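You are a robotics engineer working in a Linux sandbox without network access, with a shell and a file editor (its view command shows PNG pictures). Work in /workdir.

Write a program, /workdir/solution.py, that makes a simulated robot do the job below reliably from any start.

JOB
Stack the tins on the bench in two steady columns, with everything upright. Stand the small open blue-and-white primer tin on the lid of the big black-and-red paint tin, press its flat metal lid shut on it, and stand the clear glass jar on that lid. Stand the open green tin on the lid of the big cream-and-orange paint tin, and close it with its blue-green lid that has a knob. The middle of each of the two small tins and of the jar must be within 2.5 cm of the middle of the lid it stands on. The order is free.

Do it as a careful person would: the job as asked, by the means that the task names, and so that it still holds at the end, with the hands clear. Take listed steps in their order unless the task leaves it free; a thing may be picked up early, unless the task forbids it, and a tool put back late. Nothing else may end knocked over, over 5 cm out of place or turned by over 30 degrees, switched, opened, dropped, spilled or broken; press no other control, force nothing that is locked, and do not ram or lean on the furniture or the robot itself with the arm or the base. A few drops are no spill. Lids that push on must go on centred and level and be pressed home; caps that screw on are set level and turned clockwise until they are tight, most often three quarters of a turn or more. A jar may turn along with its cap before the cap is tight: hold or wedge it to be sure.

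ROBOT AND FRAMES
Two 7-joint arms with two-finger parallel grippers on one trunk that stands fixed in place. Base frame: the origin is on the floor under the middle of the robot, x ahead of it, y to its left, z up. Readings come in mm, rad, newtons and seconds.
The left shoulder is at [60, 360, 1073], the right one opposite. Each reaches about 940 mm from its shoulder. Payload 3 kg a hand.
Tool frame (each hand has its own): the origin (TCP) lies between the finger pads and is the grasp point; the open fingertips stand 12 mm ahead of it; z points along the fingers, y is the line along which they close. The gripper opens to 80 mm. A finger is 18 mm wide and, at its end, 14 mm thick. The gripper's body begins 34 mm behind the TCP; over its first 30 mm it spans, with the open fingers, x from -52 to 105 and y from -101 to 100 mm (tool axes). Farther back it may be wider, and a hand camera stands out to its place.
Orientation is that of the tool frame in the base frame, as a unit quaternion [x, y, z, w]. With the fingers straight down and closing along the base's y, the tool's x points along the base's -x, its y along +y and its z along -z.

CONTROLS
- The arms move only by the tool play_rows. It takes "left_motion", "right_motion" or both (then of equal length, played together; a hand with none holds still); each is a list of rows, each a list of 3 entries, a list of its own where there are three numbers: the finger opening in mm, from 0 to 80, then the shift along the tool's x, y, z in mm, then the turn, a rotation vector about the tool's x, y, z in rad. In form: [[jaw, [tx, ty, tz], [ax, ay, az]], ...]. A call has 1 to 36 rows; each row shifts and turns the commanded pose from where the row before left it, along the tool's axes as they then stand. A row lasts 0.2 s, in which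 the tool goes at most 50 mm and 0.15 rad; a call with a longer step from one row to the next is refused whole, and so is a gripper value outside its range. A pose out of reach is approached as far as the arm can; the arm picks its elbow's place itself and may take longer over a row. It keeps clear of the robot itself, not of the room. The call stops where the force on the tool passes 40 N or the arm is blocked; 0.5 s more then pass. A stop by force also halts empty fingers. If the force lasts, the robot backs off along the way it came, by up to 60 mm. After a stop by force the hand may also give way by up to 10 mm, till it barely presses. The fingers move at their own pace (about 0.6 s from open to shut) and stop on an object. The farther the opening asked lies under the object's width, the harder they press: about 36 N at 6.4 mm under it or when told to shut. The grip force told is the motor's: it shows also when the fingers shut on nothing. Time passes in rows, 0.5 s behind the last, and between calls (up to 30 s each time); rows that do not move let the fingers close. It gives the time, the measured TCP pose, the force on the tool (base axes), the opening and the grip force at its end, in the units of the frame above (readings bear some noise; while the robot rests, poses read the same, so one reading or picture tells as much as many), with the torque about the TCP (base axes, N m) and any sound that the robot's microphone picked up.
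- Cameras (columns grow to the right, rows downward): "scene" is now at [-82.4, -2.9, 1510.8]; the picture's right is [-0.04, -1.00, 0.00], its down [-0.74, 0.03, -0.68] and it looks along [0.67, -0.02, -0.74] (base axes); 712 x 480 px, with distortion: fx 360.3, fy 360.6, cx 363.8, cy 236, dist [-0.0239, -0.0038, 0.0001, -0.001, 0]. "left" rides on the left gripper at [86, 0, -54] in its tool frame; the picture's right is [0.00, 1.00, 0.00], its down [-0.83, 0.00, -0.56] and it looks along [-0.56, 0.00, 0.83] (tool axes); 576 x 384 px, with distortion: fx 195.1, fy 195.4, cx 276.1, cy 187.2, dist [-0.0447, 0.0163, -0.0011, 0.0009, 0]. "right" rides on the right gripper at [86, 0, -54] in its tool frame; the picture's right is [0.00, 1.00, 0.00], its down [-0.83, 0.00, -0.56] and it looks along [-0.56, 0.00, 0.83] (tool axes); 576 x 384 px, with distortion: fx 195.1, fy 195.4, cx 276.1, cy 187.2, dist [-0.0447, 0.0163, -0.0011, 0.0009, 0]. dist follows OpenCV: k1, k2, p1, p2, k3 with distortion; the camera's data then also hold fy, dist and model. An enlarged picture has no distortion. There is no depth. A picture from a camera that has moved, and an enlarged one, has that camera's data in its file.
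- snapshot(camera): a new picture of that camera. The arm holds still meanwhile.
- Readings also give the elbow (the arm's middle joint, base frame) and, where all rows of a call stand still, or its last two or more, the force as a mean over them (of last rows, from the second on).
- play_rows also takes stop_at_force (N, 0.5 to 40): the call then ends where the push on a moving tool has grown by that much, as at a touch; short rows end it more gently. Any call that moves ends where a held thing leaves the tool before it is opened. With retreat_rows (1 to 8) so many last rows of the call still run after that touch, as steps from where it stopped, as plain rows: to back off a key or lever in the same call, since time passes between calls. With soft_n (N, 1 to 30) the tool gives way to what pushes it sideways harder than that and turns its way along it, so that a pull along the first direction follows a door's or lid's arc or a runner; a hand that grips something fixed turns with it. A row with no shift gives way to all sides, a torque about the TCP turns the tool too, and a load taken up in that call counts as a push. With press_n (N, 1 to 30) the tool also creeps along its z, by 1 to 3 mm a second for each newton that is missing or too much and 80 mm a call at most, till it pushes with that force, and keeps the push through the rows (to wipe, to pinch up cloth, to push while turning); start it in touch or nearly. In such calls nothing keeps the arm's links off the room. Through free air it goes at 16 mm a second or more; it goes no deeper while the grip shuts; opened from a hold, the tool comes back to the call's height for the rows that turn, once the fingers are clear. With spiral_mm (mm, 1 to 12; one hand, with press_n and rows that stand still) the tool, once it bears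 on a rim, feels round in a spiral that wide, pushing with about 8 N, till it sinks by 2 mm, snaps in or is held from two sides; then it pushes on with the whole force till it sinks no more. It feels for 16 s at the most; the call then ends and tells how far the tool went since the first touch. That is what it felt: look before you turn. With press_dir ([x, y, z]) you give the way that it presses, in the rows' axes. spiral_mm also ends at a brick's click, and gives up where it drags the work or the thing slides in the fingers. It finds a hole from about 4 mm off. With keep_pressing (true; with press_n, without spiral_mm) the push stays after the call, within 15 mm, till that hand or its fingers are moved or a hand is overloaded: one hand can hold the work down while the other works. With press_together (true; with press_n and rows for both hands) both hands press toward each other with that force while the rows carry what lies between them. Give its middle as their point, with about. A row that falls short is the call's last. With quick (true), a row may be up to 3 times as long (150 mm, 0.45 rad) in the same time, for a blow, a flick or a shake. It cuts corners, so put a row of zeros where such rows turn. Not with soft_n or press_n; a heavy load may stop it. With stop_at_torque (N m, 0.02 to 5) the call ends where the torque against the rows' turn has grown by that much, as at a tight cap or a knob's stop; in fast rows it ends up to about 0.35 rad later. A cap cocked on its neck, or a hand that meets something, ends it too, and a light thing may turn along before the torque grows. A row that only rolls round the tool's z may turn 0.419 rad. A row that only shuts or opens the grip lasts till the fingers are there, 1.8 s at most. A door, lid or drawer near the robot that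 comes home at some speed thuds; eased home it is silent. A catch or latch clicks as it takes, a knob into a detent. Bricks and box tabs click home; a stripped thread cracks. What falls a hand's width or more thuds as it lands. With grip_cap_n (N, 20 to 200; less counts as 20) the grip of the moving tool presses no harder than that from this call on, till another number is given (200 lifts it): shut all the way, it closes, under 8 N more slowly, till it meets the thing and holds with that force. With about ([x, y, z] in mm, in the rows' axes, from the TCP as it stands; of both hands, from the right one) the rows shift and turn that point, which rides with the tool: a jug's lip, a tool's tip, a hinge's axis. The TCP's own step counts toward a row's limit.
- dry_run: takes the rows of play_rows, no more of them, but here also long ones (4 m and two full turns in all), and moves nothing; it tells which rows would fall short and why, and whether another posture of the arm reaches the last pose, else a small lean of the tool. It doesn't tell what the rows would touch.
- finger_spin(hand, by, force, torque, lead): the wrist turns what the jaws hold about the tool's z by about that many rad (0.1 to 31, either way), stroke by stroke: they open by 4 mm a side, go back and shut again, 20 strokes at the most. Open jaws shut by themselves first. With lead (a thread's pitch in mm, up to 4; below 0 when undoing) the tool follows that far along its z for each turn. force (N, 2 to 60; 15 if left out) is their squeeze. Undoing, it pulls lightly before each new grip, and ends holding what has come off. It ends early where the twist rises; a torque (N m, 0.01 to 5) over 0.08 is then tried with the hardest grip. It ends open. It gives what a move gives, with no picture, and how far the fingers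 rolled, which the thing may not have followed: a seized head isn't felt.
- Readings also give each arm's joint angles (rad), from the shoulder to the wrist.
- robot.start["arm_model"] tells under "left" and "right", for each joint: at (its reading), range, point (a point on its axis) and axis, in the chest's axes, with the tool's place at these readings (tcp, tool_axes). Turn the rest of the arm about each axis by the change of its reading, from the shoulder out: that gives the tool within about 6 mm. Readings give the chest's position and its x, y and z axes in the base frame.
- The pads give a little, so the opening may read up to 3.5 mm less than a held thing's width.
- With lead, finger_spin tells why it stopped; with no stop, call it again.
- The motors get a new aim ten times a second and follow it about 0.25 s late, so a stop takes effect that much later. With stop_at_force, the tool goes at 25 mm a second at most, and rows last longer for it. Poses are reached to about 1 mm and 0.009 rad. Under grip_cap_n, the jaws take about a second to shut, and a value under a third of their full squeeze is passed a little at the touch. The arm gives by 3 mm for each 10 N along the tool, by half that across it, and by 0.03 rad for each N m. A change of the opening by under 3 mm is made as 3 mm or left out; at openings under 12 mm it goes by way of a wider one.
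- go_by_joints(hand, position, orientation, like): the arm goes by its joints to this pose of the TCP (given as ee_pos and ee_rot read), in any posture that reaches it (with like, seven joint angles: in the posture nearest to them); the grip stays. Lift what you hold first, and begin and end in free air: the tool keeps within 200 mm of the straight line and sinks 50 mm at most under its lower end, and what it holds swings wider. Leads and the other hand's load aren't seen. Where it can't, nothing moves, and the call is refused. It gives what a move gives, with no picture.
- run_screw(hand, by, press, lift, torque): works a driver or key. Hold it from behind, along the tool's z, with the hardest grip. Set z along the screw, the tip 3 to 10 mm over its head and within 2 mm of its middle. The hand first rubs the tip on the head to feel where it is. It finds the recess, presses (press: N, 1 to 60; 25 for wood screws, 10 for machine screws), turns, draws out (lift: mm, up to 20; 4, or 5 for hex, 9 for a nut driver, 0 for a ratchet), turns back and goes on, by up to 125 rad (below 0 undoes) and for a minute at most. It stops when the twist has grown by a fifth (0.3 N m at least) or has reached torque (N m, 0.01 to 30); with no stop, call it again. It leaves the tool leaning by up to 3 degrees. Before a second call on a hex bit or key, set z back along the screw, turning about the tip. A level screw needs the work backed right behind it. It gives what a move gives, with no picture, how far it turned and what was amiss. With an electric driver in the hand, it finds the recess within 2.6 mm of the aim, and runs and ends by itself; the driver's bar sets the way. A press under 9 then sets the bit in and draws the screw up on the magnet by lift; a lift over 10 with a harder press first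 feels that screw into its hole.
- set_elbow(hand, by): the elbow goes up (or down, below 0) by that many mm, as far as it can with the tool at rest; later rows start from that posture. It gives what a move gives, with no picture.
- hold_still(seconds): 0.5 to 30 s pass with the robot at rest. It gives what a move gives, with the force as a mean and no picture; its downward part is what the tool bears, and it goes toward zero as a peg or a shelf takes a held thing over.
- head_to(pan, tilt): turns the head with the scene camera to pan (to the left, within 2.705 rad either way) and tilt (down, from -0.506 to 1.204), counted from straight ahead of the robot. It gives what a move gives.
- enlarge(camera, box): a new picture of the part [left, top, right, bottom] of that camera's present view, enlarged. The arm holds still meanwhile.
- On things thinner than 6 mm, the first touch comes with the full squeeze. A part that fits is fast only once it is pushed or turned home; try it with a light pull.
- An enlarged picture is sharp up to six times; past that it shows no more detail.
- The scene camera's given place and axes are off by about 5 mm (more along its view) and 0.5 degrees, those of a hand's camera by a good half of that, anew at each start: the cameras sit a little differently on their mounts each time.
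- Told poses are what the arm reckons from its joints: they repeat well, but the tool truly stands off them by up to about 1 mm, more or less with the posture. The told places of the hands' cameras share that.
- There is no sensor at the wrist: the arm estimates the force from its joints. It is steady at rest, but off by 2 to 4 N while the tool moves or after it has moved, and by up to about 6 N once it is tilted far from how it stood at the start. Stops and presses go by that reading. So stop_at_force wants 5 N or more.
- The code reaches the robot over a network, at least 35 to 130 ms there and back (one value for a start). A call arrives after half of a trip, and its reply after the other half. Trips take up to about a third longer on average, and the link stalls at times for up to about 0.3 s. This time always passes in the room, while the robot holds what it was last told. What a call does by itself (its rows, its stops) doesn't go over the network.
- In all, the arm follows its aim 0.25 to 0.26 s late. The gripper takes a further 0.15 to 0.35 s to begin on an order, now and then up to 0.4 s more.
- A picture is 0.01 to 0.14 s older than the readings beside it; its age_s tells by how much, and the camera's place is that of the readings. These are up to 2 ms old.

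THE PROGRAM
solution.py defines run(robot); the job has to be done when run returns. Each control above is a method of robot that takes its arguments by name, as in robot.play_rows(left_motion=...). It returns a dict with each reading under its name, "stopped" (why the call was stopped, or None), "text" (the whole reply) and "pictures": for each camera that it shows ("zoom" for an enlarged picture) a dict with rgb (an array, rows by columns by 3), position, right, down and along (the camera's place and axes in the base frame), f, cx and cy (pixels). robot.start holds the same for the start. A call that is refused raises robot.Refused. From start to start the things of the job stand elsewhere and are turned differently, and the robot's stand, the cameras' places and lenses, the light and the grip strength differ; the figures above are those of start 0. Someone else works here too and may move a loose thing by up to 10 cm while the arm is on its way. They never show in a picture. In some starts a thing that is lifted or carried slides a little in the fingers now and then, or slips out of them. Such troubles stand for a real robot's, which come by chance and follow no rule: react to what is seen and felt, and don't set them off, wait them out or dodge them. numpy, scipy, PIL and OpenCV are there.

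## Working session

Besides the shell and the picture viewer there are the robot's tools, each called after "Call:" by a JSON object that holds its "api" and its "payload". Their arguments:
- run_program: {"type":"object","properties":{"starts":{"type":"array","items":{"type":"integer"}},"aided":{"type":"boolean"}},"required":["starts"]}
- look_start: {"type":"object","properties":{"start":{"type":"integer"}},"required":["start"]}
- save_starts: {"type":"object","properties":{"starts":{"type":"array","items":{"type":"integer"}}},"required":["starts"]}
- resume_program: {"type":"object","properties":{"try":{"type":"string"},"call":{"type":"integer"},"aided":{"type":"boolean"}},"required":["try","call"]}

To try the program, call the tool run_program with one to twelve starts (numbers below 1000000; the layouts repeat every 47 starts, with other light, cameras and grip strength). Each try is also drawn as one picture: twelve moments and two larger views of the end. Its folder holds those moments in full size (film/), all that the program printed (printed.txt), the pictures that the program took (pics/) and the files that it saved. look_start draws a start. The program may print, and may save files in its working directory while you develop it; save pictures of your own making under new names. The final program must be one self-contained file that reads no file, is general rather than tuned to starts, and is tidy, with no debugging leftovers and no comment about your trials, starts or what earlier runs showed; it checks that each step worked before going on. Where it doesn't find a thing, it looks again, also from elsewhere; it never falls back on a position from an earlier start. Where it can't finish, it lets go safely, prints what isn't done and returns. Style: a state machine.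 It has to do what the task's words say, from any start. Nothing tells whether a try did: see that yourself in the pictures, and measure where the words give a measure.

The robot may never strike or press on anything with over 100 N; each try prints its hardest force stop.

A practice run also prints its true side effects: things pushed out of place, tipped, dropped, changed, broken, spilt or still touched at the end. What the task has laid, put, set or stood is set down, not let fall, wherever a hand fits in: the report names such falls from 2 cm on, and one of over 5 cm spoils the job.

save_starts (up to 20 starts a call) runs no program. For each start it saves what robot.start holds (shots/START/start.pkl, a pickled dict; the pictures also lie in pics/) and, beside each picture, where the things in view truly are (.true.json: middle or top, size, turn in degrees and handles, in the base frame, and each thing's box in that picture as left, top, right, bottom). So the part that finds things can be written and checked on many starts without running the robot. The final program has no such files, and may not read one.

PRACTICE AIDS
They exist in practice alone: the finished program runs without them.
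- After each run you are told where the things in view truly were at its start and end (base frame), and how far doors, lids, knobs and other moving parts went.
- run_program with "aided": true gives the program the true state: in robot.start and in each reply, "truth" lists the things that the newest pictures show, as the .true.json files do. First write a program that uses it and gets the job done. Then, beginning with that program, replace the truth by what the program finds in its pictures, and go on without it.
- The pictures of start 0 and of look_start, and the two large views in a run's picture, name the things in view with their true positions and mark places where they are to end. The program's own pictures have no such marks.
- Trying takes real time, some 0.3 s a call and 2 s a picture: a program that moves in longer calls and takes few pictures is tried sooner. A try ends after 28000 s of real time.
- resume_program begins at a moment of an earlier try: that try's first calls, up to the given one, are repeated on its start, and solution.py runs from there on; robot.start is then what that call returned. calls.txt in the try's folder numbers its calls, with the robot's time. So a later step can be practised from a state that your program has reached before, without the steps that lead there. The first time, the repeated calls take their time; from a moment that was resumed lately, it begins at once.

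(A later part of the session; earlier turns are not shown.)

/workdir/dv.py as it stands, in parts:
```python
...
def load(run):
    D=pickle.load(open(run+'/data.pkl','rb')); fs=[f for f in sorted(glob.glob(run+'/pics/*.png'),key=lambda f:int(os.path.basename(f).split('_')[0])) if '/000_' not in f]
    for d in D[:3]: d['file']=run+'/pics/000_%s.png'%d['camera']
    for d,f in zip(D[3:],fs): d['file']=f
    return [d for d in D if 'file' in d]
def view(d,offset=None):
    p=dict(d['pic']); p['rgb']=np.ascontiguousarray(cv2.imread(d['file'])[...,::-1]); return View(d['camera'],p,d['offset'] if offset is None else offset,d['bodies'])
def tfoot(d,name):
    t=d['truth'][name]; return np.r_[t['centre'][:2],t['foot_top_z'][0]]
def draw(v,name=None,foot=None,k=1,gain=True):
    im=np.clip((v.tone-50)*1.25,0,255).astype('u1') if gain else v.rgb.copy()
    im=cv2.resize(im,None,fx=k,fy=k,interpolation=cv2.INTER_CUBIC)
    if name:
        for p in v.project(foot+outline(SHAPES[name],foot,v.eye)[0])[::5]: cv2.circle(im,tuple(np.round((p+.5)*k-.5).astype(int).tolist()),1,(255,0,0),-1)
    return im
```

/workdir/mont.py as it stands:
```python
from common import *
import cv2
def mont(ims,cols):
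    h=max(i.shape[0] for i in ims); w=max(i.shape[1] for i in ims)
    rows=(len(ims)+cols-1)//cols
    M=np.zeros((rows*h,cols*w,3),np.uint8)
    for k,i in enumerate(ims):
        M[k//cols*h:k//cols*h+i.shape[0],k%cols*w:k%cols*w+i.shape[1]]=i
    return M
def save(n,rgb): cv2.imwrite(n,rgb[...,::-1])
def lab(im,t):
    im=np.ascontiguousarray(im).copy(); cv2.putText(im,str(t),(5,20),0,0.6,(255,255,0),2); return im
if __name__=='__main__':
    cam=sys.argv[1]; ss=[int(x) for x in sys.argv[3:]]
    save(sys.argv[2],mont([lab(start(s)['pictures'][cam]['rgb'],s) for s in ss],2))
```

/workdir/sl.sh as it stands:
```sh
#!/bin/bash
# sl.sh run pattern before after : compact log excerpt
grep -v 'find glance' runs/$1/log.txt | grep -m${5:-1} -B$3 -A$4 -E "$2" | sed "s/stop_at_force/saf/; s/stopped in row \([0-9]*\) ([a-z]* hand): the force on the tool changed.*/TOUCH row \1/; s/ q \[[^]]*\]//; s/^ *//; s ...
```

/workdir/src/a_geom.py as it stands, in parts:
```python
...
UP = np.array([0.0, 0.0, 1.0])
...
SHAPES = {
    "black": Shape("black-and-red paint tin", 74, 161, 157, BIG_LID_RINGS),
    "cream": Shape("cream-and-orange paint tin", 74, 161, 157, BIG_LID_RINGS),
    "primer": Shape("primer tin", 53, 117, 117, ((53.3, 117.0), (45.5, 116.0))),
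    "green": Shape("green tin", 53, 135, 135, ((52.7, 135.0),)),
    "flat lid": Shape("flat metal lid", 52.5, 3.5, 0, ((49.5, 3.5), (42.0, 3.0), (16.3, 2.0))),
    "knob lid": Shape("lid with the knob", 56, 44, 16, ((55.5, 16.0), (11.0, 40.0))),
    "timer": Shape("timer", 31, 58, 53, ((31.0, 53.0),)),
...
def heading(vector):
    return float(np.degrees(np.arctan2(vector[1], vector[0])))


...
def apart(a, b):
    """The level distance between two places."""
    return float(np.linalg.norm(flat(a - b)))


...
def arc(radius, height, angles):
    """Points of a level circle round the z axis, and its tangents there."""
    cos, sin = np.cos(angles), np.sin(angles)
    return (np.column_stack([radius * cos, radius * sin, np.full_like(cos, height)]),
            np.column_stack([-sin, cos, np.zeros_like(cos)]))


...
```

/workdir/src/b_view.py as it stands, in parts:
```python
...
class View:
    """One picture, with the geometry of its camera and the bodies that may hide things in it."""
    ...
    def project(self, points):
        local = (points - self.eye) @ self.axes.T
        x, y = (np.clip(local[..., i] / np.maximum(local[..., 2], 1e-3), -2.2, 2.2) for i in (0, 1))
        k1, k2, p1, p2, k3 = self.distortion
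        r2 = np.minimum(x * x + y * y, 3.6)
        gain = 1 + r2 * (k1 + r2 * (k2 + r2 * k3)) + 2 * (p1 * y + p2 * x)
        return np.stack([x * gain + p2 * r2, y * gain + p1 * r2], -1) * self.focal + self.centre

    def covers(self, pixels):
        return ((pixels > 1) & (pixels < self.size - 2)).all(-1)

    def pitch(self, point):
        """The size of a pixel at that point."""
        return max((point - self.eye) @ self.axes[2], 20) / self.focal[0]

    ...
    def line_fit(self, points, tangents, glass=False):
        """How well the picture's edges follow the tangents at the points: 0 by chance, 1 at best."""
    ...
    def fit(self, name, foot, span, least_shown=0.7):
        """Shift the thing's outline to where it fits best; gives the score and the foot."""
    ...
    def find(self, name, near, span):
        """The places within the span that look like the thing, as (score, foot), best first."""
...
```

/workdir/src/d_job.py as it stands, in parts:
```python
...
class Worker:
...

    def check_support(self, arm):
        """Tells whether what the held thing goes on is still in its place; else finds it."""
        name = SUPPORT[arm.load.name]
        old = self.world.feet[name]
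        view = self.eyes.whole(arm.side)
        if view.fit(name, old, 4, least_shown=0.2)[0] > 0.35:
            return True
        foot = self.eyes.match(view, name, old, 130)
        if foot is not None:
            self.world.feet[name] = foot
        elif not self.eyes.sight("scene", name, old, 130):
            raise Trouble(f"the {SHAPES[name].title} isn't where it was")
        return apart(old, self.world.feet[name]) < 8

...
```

```bash
cd /workdir && ./sl.sh 013_start4 'spiral' 1 9; grep -h spiral runs/013_*/log.txt | sed 's/.*\] stopped/stopped/'; grep -c 'heard: snap' runs/013_*/log.txt | tr '\n' ' '; grep -E 'TRUE primer|GRIP primer' runs/013_start15/log.txt | sed 's/.*->//; s/\.0//g' | tr '\n' ';'; ./sl.sh 013_start30 'TROUBLE stand_jar the flat' 6 0; cat > t14.py <<'EOF'
from dv import *
ims=[]
for s,n in((30,15),(16,10),(15,13),(25,9),(30,224),(25,212)):
    d={d['n']:d for d in load('runs/013_start%d'%s)}[n]; v=view(d); k,near,span=d['finds'][0]; sc,f=v.find(k,near,span)[0]
    ims.append(lab(cv2.resize(draw(v,k,f),(576,384)),'%d %.2f'%(s,sc)))
for s in(25,16,9):
  for d in load('runs/013_start%d'%s):
    if 'check_support' in d['by']:
        k=max(d['bodies'],key=lambda k:list(d['bodies']).index(k))
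        if (s,k) in((25,'jar'),(16,'primer'),(9,'knob lid')): ims.append(draw(view(d),k,d['bodies'][k]))
save('v/a.png',mont(ims,3))
EOF
python t14.py
```

```text
TRUE knob lid [633, -147, 1084] -> [632, -147, 1078] tilt 1 [1055, 1102]
#194 346.5 r play 14 {'press_n': 20, 'spiral_mm': 6} [626.5, -141.6, 1084.4] F [1.6, -1.5, 3.2] T [0.15, 0.14, -0.04] w 19.5 44.7 stopped in row 14 (right hand): it sank and bears again, or 
TRUE green [632, -149, 990] -> [627, -141, 990] tilt 0 [922, 1057]
TRUE knob lid [632, -147, 1078] -> [627, -141, 1066] tilt 0 [1044, 1088]
#195 348.1 r play 3  [626.3, -141.1, 1084.3] F [1.9, -0.7, 3] T [0.13, 0.13, -0.03] w 50.3 0.1 
TRUE knob lid [627, -141, 1066] -> [628, -143, 1067] tilt 1 [1043, 1090]
#196 350.2 r play 8 {'saf': 9.0} [626.9, -141.2, 1118.4] F [2, -1.5, -1] T [0.12, 0.13, 0.01] w 50.4 0.1 
TRUE knob lid [628, -143, 1067] -> [627, -141, 1067] tilt 0 [1045, 1088]
#198 351.3 r play 2  [627, -141.5, 1138.7] F [1.2, -0.6, 0.9] T [-0.01, 0.11, 0.02] w 50.4 0.0 
#199 352.7 r play 4  [613.4, -146, 1197.1] F [1.1, -0.1, 0.5] T [0.06, 0.03, 0.04] w 50.4 0.1 
#200 find sight right knob lid 28 pitch 0.50 0.75 0.20 0.18 0.15 [ 627.2 -139.6 1044. ] err [0.2 1.4]
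stopped in row 14 (right hand): it sank and bears again, or is held from two sides; the co
stopped in row 14 (right hand): it sank and bears again, or is held from two sides; the co
stopped in row 14 (right hand): it sank and bears again, or is held from two sides; the co
runs/013_start15/log.txt:2 runs/013_start16/log.txt:2 runs/013_start25/log.txt:2 runs/013_start30/log.txt:1 runs/013_start32/log.txt:2 runs/013_start4/log.txt:1 runs/013_start43/log.txt:2 runs/013_start9/log.txt:2   GRIP primer left (10, 50, 104); [794, 304, 820] tilt 0 [762, 879]; [794, 306, 820] tilt 0 [762, 879];  GRIP primer left (10, 50, 104); [794, 311, 841] tilt 4 [778, 905]; [794, 312, 1011] tilt 4 [948, 1074]; [769, 128, 1012] tilt 4 [949, 1075]; [770, 125, 981] tilt 0 [923, 1040];GRIP jar right (10, 35.5, 97.0)
#285 367.1 r play 6  [816.1, -74.6, 1192.1] F [-0.7, -1.6, 0.3] T [0.22, 0.03, -0.13] w 37.4 0.0 
#286 371.1 r play 17  [630.4, -474.9, 1190.6] F [0.3, -0.8, 0.6] T [0.18, 0.04, -0.06] w 37.4 0.1 
#287 372.4 r play 3  [629.2, -475, 1153] F [0.7, -0.7, 1.6] T [0.17, 0.05, 0.03] w 37.4 0.0 
#288 find sight right flat lid 28 pitch 0.43 0.08 0.01 0.00 0.00 [ 615.3 -473.2 1040. ] err [ 2.3 -0.2]
#289 find sight right flat lid 130 pitch 0.78 0.36 0.06 0.01 0.00 [ 513.3 -553.7 1040. ] err [-99.7 -80.7]
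TROUBLE stand_jar the flat metal lid isn't where it was
```

View /workdir/v/a.png

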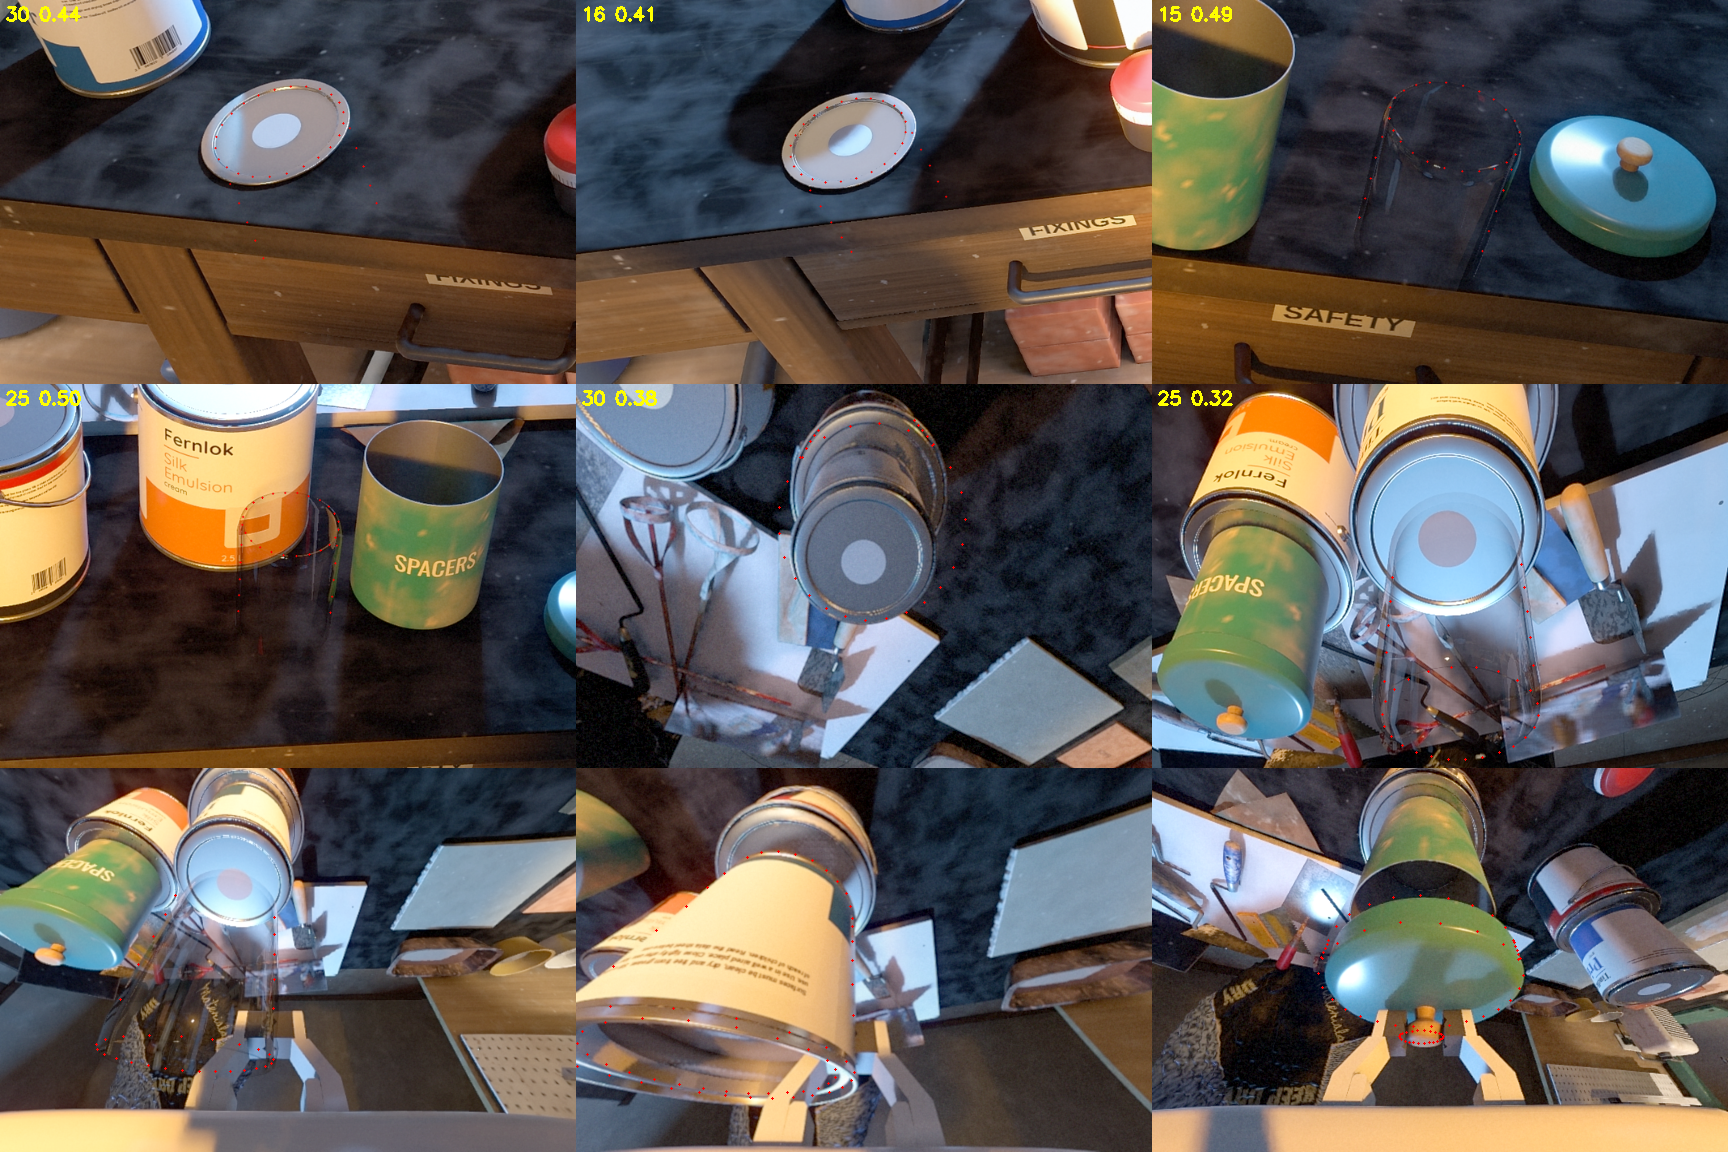

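```bash
cd /workdir && grep -E 'find sight [a-z]* jar' runs/013_start16/log.txt | awk '$9>0.3||$4!="scene"' | cut -c7-130 | head -14; cat > t15.py <<'EOF'
from dv import *
def scaled(d,pitch,P):
    v=view(d); k=v.pitch(P)/pitch
    if k>=0.95: return v
    p=dict(d['pic']); p['rgb']=cv2.resize(v.rgb,None,fx=k,fy=k,interpolation=cv2.INTER_AREA)
    for a in('f','fy'):
        if a in p: p[a]=p[a]*k
    for a in('cx','cy'): p[a]=(p[a]+.5)*k-.5
    return View(d['camera'],p,d['offset'],{})
def parts(v,foot):
    out=[]
    fa=np.radians(heading(v.eye-foot)); 
    for glass in(True,False):
        ring=arc(36.7,109.5,np.linspace(0,6.28,120)); P=[ring]
        for r in(35,36.8,37.8):
            half=np.arccos(r/apart(v.eye,foot)); P.append((np.vstack([arc(r,s*110,fa+half*np.array([-1,1]))[0] for s in np.linspace(.1,.9,25)]),np.tile(UP,(50,1))))
        P.append(arc(37.5,0.5,fa+np.linspace(-half,half,50)))
        out+=[(v.line_fit((foot+p)[None],t,glass)[0]).sum()/max(10,v.covers(v.project(foot+p)).sum()) for p,t in P]
    return np.array(out)
for run in sorted(glob.glob('runs/01[23]_*')):
    seen=set()
    for d in load(run):
        if 'jar' not in d['truth']: continue
        t=tfoot(d,'jar'); held='check_support' in d['by'] and list(d['bodies'])[-1]=='jar'
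        if not(held or any(k=='jar' and np.linalg.norm(n-t)<40 and s<40 for k,n,s in d['finds']) and 'sight' in d['by']): continue
        kind='held' if held else 'head' if d['camera']=='scene' else 'top' if t[2]>800 else 'hand'
        if kind in seen: continue
        seen.add(kind); o=[]
        if held: t=d['bodies']['jar']
        for pitch in(0.1,0.45,0.6,0.8):
            v=scaled(d,pitch,t+110*UP); v.bodies={}; sc,f=max([v.fit('jar',t,4)]+v.find('jar',t,25),key=lambda x:x[0]); o.append(sc)
            if pitch==0.1: pp=parts(v,f); p0=v.pitch(t+110*UP)
        print(kind,run[14:].rjust(2),'%.2f'%p0,np.array(o),pp[:5],pp[5:])
EOF
python t15.py | sort
```

```text
#10 find sight scene jar 35 pitch 0.59 0.41 0.04 0.04 0.01 [499.4 296.9 762. ] err [-61.6 608.9]
#199 find sight left jar 28 pitch 0.57 0.04 0.02 0.01 -0.01 [513.5 273.8 762. ] err [-47.5 585.8]
#200 find sight left jar 130 pitch 1.12 0.16 0.14 0.13 0.11 [575.9 234.6 762. ] err [ 14.9 546.6]
#205 find sight left jar 60 pitch 0.59 0.22 0.12 0.07 0.06 [ 707.9  148.3 1043.5] err [146.9 460.3]
#214 find sight scene jar 35 pitch 0.65 0.53 0.14 0.05 0.05 [ 559.9 -313.4  762. ] err [-1.1 -1.4]
#222 find sight left jar 28 pitch 0.42 0.27 0.09 0.07 0.05 [ 564.  -312.9  762. ] err [ 3.  -0.9]
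#223 find sight left jar 130 pitch 0.93 0.30 0.11 0.08 0.08 [ 560.7 -310.4  762. ] err [-0.3  1.6]
#228 find sight left jar 60 pitch 0.60 0.22 0.12 0.07 0.05 [ 706.7  148.9 1043.5] err [145.7 460.9]
#236 find sight scene jar 35 pitch 0.65 0.54 0.13 0.05 0.04 [ 559.9 -313.4  762. ] err [-1.1 -1.4]
#244 find sight left jar 28 pitch 0.42 0.25 0.10 0.09 0.07 [ 566.3 -311.4  762. ] err [5.3 0.6]
#245 find sight left jar 130 pitch 0.93 0.28 0.12 0.11 0.09 [ 562.1 -308.9  762. ] err [1.1 3.1]
#250 find sight left jar 60 pitch 0.59 0.21 0.11 0.06 0.06 [ 709.5  148.5 1043.5] err [148.5 460.5]
#258 find sight scene jar 35 pitch 0.65 0.54 0.06 0.05 0.05 [ 561.  -313.8  762. ] err [ 0.  -1.8]
#266 find sight left jar 28 pitch 0.42 0.28 0.09 0.06 0.05 [ 564.  -313.3  762. ] err [ 3.  -1.3]
hand  0 0.31 [0.41 0.52 0.51 0.49] [0.38 0.23 0.48 0.27 0.06] [0.39 0.24 0.52 0.4  0.22]
hand  4 0.37 [0.56 0.57 0.56 0.52] [0.58 0.51 0.54 0.39 0.03] [0.55 0.55 0.53 0.4  0.07]
hand  9 0.37 [0.7  0.69 0.67 0.63] [0.71 0.57 0.65 0.52 0.26] [0.74 0.76 0.67 0.72 0.36]
hand 15 0.36 [0.44 0.47 0.47 0.43] [0.36 0.46 0.67 0.63 0.11] [0.28 0.46 0.71 0.62 0.27]
hand 16 0.31 [0.27 0.34 0.37 0.38] [0.32 0.1  0.14 0.14 0.13] [0.29 0.18 0.26 0.26 0.3 ]
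hand 25 0.39 [0.58 0.56 0.54 0.5 ] [0.52 0.7  0.74 0.63 0.2 ] [0.54 0.77 0.77 0.61 0.13]
hand 32 0.38 [0.56 0.58 0.6  0.55] [0.56 0.51 0.55 0.49 0.16] [0.52 0.53 0.56 0.67 0.22]
hand 43 0.37 [0.64 0.64 0.63 0.59] [0.6  0.38 0.77 0.71 0.27] [0.57 0.41 0.8  0.71 0.42]
head  0 0.53 [0.68 0.68 0.66 0.64] [0.7  0.46 0.63 0.64 0.08] [0.69 0.34 0.63 0.68 0.03]
head  4 0.54 [0.78 0.78 0.77 0.72] [0.75 0.82 0.86 0.74 0.07] [0.72 0.77 0.84 0.71 0.04]
head  9 0.53 [0.71 0.71 0.69 0.64] [0.67 0.75 0.81 0.73 0.14] [0.59 0.67 0.72 0.63 0.13]
head 15 0.47 [0.49 0.49 0.51 0.5 ] [0.42 0.7  0.64 0.5  0.16] [0.38 0.67 0.63 0.58 0.19]
head 16 0.60 [0.53 0.53 0.53 0.5 ] [0.52 0.52 0.56 0.52 0.14] [0.44 0.53 0.51 0.57 0.05]
head 25 0.61 [0.5  0.5  0.5  0.43] [0.49 0.43 0.54 0.51 0.11] [0.43 0.43 0.48 0.53 0.1 ]
head 30 0.50 [0.75 0.75 0.71 0.66] [0.71 0.8  0.85 0.8  0.27] [0.67 0.71 0.84 0.8  0.14]
head 32 0.60 [0.68 0.68 0.68 0.64] [0.61 0.74 0.82 0.81 0.04] [0.61 0.56 0.71 0.78 0.07]
head 43 0.42 [0.62 0.6  0.6  0.55] [0.6  0.68 0.69 0.52 0.11] [0.59 0.8  0.78 0.57 0.08]
held  0 0.46 [0.11 0.11 0.11 0.09] [-0.01  0.38  0.43  0.34  0.1 ] [-0.09  0.37  0.37  0.33 -0.06]
held  4 0.43 [0.25 0.25 0.19 0.12] [0.15 0.4  0.52 0.54 0.08] [0.05 0.46 0.51 0.51 0.07]
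held  9 0.44 [0.23 0.23 0.19 0.12] [0.14 0.52 0.48 0.39 0.14] [0.1  0.43 0.54 0.4  0.26]
held 15 0.45 [0.12 0.12 0.14 0.16] [-0.01  0.38  0.48  0.44  0.17] [0.04 0.36 0.41 0.37 0.09]
held 25 0.45 [0.13 0.13 0.12 0.1 ] [0.08 0.27 0.27 0.28 0.  ] [0.02 0.21 0.25 0.27 0.04]
held 32 0.44 [0.24 0.24 0.2  0.16] [0.12 0.59 0.58 0.54 0.19] [0.04 0.53 0.44 0.44 0.02]
held 43 0.42 [0.17 0.16 0.14 0.14] [ 0.12  0.32  0.31  0.31 -0.04] [0.01 0.21 0.27 0.34 0.02]
top  0 0.41 [0.26 0.25 0.25 0.24] [0.17 0.37 0.46 0.49 0.38] [0.23 0.32 0.48 0.4  0.16]
top  4 0.40 [0.43 0.43 0.45 0.44] [0.36 0.52 0.62 0.63 0.33] [0.24 0.48 0.74 0.72 0.28]
top  9 0.40 [0.53 0.49 0.43 0.36] [0.47 0.6  0.67 0.64 0.32] [0.43 0.66 0.61 0.55 0.25]
top 15 0.44 [0.28 0.28 0.28 0.27] [0.16 0.34 0.56 0.54 0.43] [0.19 0.36 0.63 0.6  0.34]
top 25 0.47 [0.32 0.32 0.29 0.25] [0.22 0.49 0.59 0.55 0.46] [0.19 0.55 0.61 0.6  0.27]
top 32 0.44 [0.39 0.39 0.35 0.31] [0.3  0.45 0.61 0.61 0.34] [0.2  0.61 0.61 0.62 0.33]
top 43 0.41 [0.42 0.41 0.42 0.4 ] [0.37 0.58 0.57 0.52 0.34] [0.36 0.59 0.64 0.67 0.51]
```

```bash
cd /workdir && cat > t14.py <<'EOF'
from dv import *
ims=[]
for s,n in((16,222),(15,201),(15,216),(9,174)):
    d={d['n']:d for d in load('runs/013_start%d'%s)}[n]; v=view(d)
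    ims.append(lab(draw(v,'jar',tfoot(d,'jar'),1.3),s))
save('v/a.png',mont(ims,2))
EOF
python t14.py
```

```text
(no output)
```

View /workdir/v/a.png

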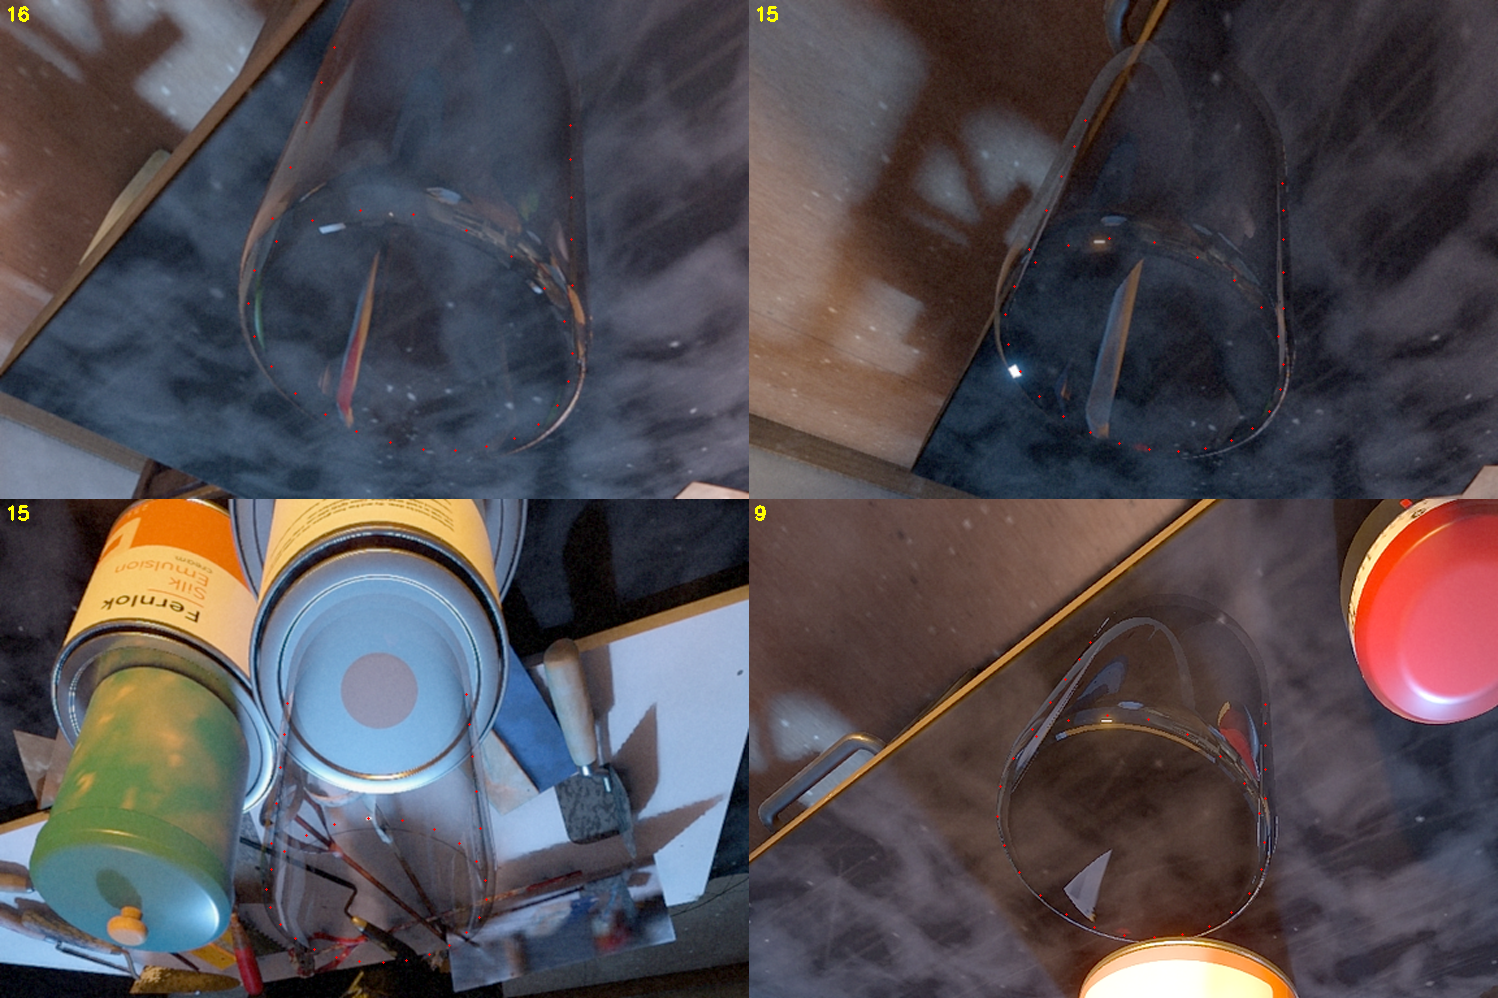

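```bash
cd /workdir && cat > t16.py <<'EOF'
from dv import *
exec(open('t15.py').read().split('def parts')[0])
def parts(v,foot,glass):
    fa=np.radians(heading(v.eye-foot)); r=36.8; half=np.arccos(min(1,r/apart(v.eye,foot)))
    P=[arc(36.7,109.5,np.linspace(0,6.28,120))]+[(np.vstack([arc(r,s*110,np.array([fa+half*e]))[0] for s in np.linspace(.1,.9,25)]),np.tile(UP,(25,1))) for e in(1,-1)]
    return np.array([(v.line_fit((foot+p)[None],t,glass)[0]).sum()/max(0.7*len(p),v.covers(v.project(foot+p)).sum()) for p,t in P])
R=[]
for run in sorted(glob.glob('runs/01[23]_*')):
    for d in load(run):
        if 'jar' not in d['truth'] or not d['finds'] or 'sight' not in d['by'] and 'glance' not in d['by']: continue
        t=tfoot(d,'jar'); k,near,span=d['finds'][0]
        if near[2]>800 and k!='jar': continue
        if 'glance' in d['by']:
            if not('take' in d['by'] and any(f[0]=='jar' for f in d['finds']) and apart(t,d['pose'][0])<60): continue
            near=t
        for glass in(True,False):
            SHAPES['jar']=SHAPES['jar']._replace(glass=glass)
            v=scaled(d,0.5,near+110*UP); v.bodies={}
            if not glass:
                SHAPES['jar']=SHAPES['jar']._replace(glass=True); ef=prog.edge_field; prog.edge_field=lambda i,g,s=None: ef(i,False,s)
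            F=v.find('jar',near,130)
            for sc,f in F:
                e=np.linalg.norm(f-t); true=e<(25 if d['camera']=='scene' else 7)
                if true and sc<max(s for s,g in F if np.linalg.norm(g-t)<25) or not true and e<30: continue
                R.append((glass,d['camera']=='scene',near[2]>800,true,sc,*parts(v,f,True),int(run.split('start')[1]),d['n']))
            if not glass: prog.edge_field=ef
np.save('v/jar.npy',np.array(R))
EOF
time python t16.py; cat > t17.py <<'EOF'
import numpy as np
np.set_printoptions(precision=2,suppress=True,linewidth=190)
R=np.load('v/jar.npy'); ring,a,b=np.clip(R[:,5:8],0.01,1).T; fl=(a+b)/2
for nm,S in dict(plain=R[:,4],geo=np.sqrt(ring*fl),geo3=ring**.5*(a*b)**.25,mean=(ring+fl)/2).items():
  for g in(1,0):
    o=''
    for head,top in((1,0),(0,0),(0,1)):
        m=(R[:,0]==g)&(R[:,1]==head)&(R[:,2]==top)
        o+=' | T%s F%s'%(np.sort(S[m&(R[:,3]==1)])[:3],np.sort(S[m&(R[:,3]==0)])[::-1][:3])
    print(nm.ljust(5),g,o)
EOF
python t17.py
```

```text
plain 1  | T[0.49 0.5  0.5 ] F[0.46 0.44 0.44] | T[0.23 0.24 0.27] F[0.35 0.33 0.33] | T[0.24 0.25 0.25] F[0.38 0.28 0.25]
plain 0  | T[0.46 0.46 0.46] F[0.54 0.52 0.52] | T[0.31 0.31 0.32] F[0.71 0.61 0.54] | T[0.29 0.37 0.43] F[0.47 0.44 0.44]
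geo   1  | T[0.51 0.51 0.51] F[0.33 0.32 0.31] | T[0.21 0.23 0.26] F[0.36 0.28 0.27] | T[0.25 0.27 0.27] F[0.47 0.29 0.28]
geo   0  | T[0.46 0.46 0.47] F[0.54 0.53 0.5 ] | T[0.33 0.33 0.33] F[0.59 0.56 0.55] | T[0.31 0.42 0.48] F[0.53 0.42 0.41]
geo3  1  | T[0.5  0.5  0.51] F[0.24 0.21 0.21] | T[0.12 0.12 0.15] F[0.27 0.26 0.23] | T[0.25 0.26 0.26] F[0.47 0.28 0.26]
geo3  0  | T[0.43 0.45 0.46] F[0.53 0.51 0.47] | T[0.18 0.32 0.33] F[0.56 0.55 0.46] | T[0.31 0.41 0.47] F[0.53 0.37 0.36]
mean  1  | T[0.51 0.51 0.51] F[0.35 0.34 0.34] | T[0.21 0.23 0.27] F[0.39 0.36 0.29] | T[0.34 0.34 0.34] F[0.53 0.31 0.31]
mean  0  | T[0.46 0.47 0.47] F[0.55 0.53 0.53] | T[0.33 0.33 0.34] F[0.6  0.58 0.57] | T[0.33 0.45 0.51] F[0.57 0.43 0.43]
real	1m44.788s
user	1m33.020s
sys	0m13.042s
```

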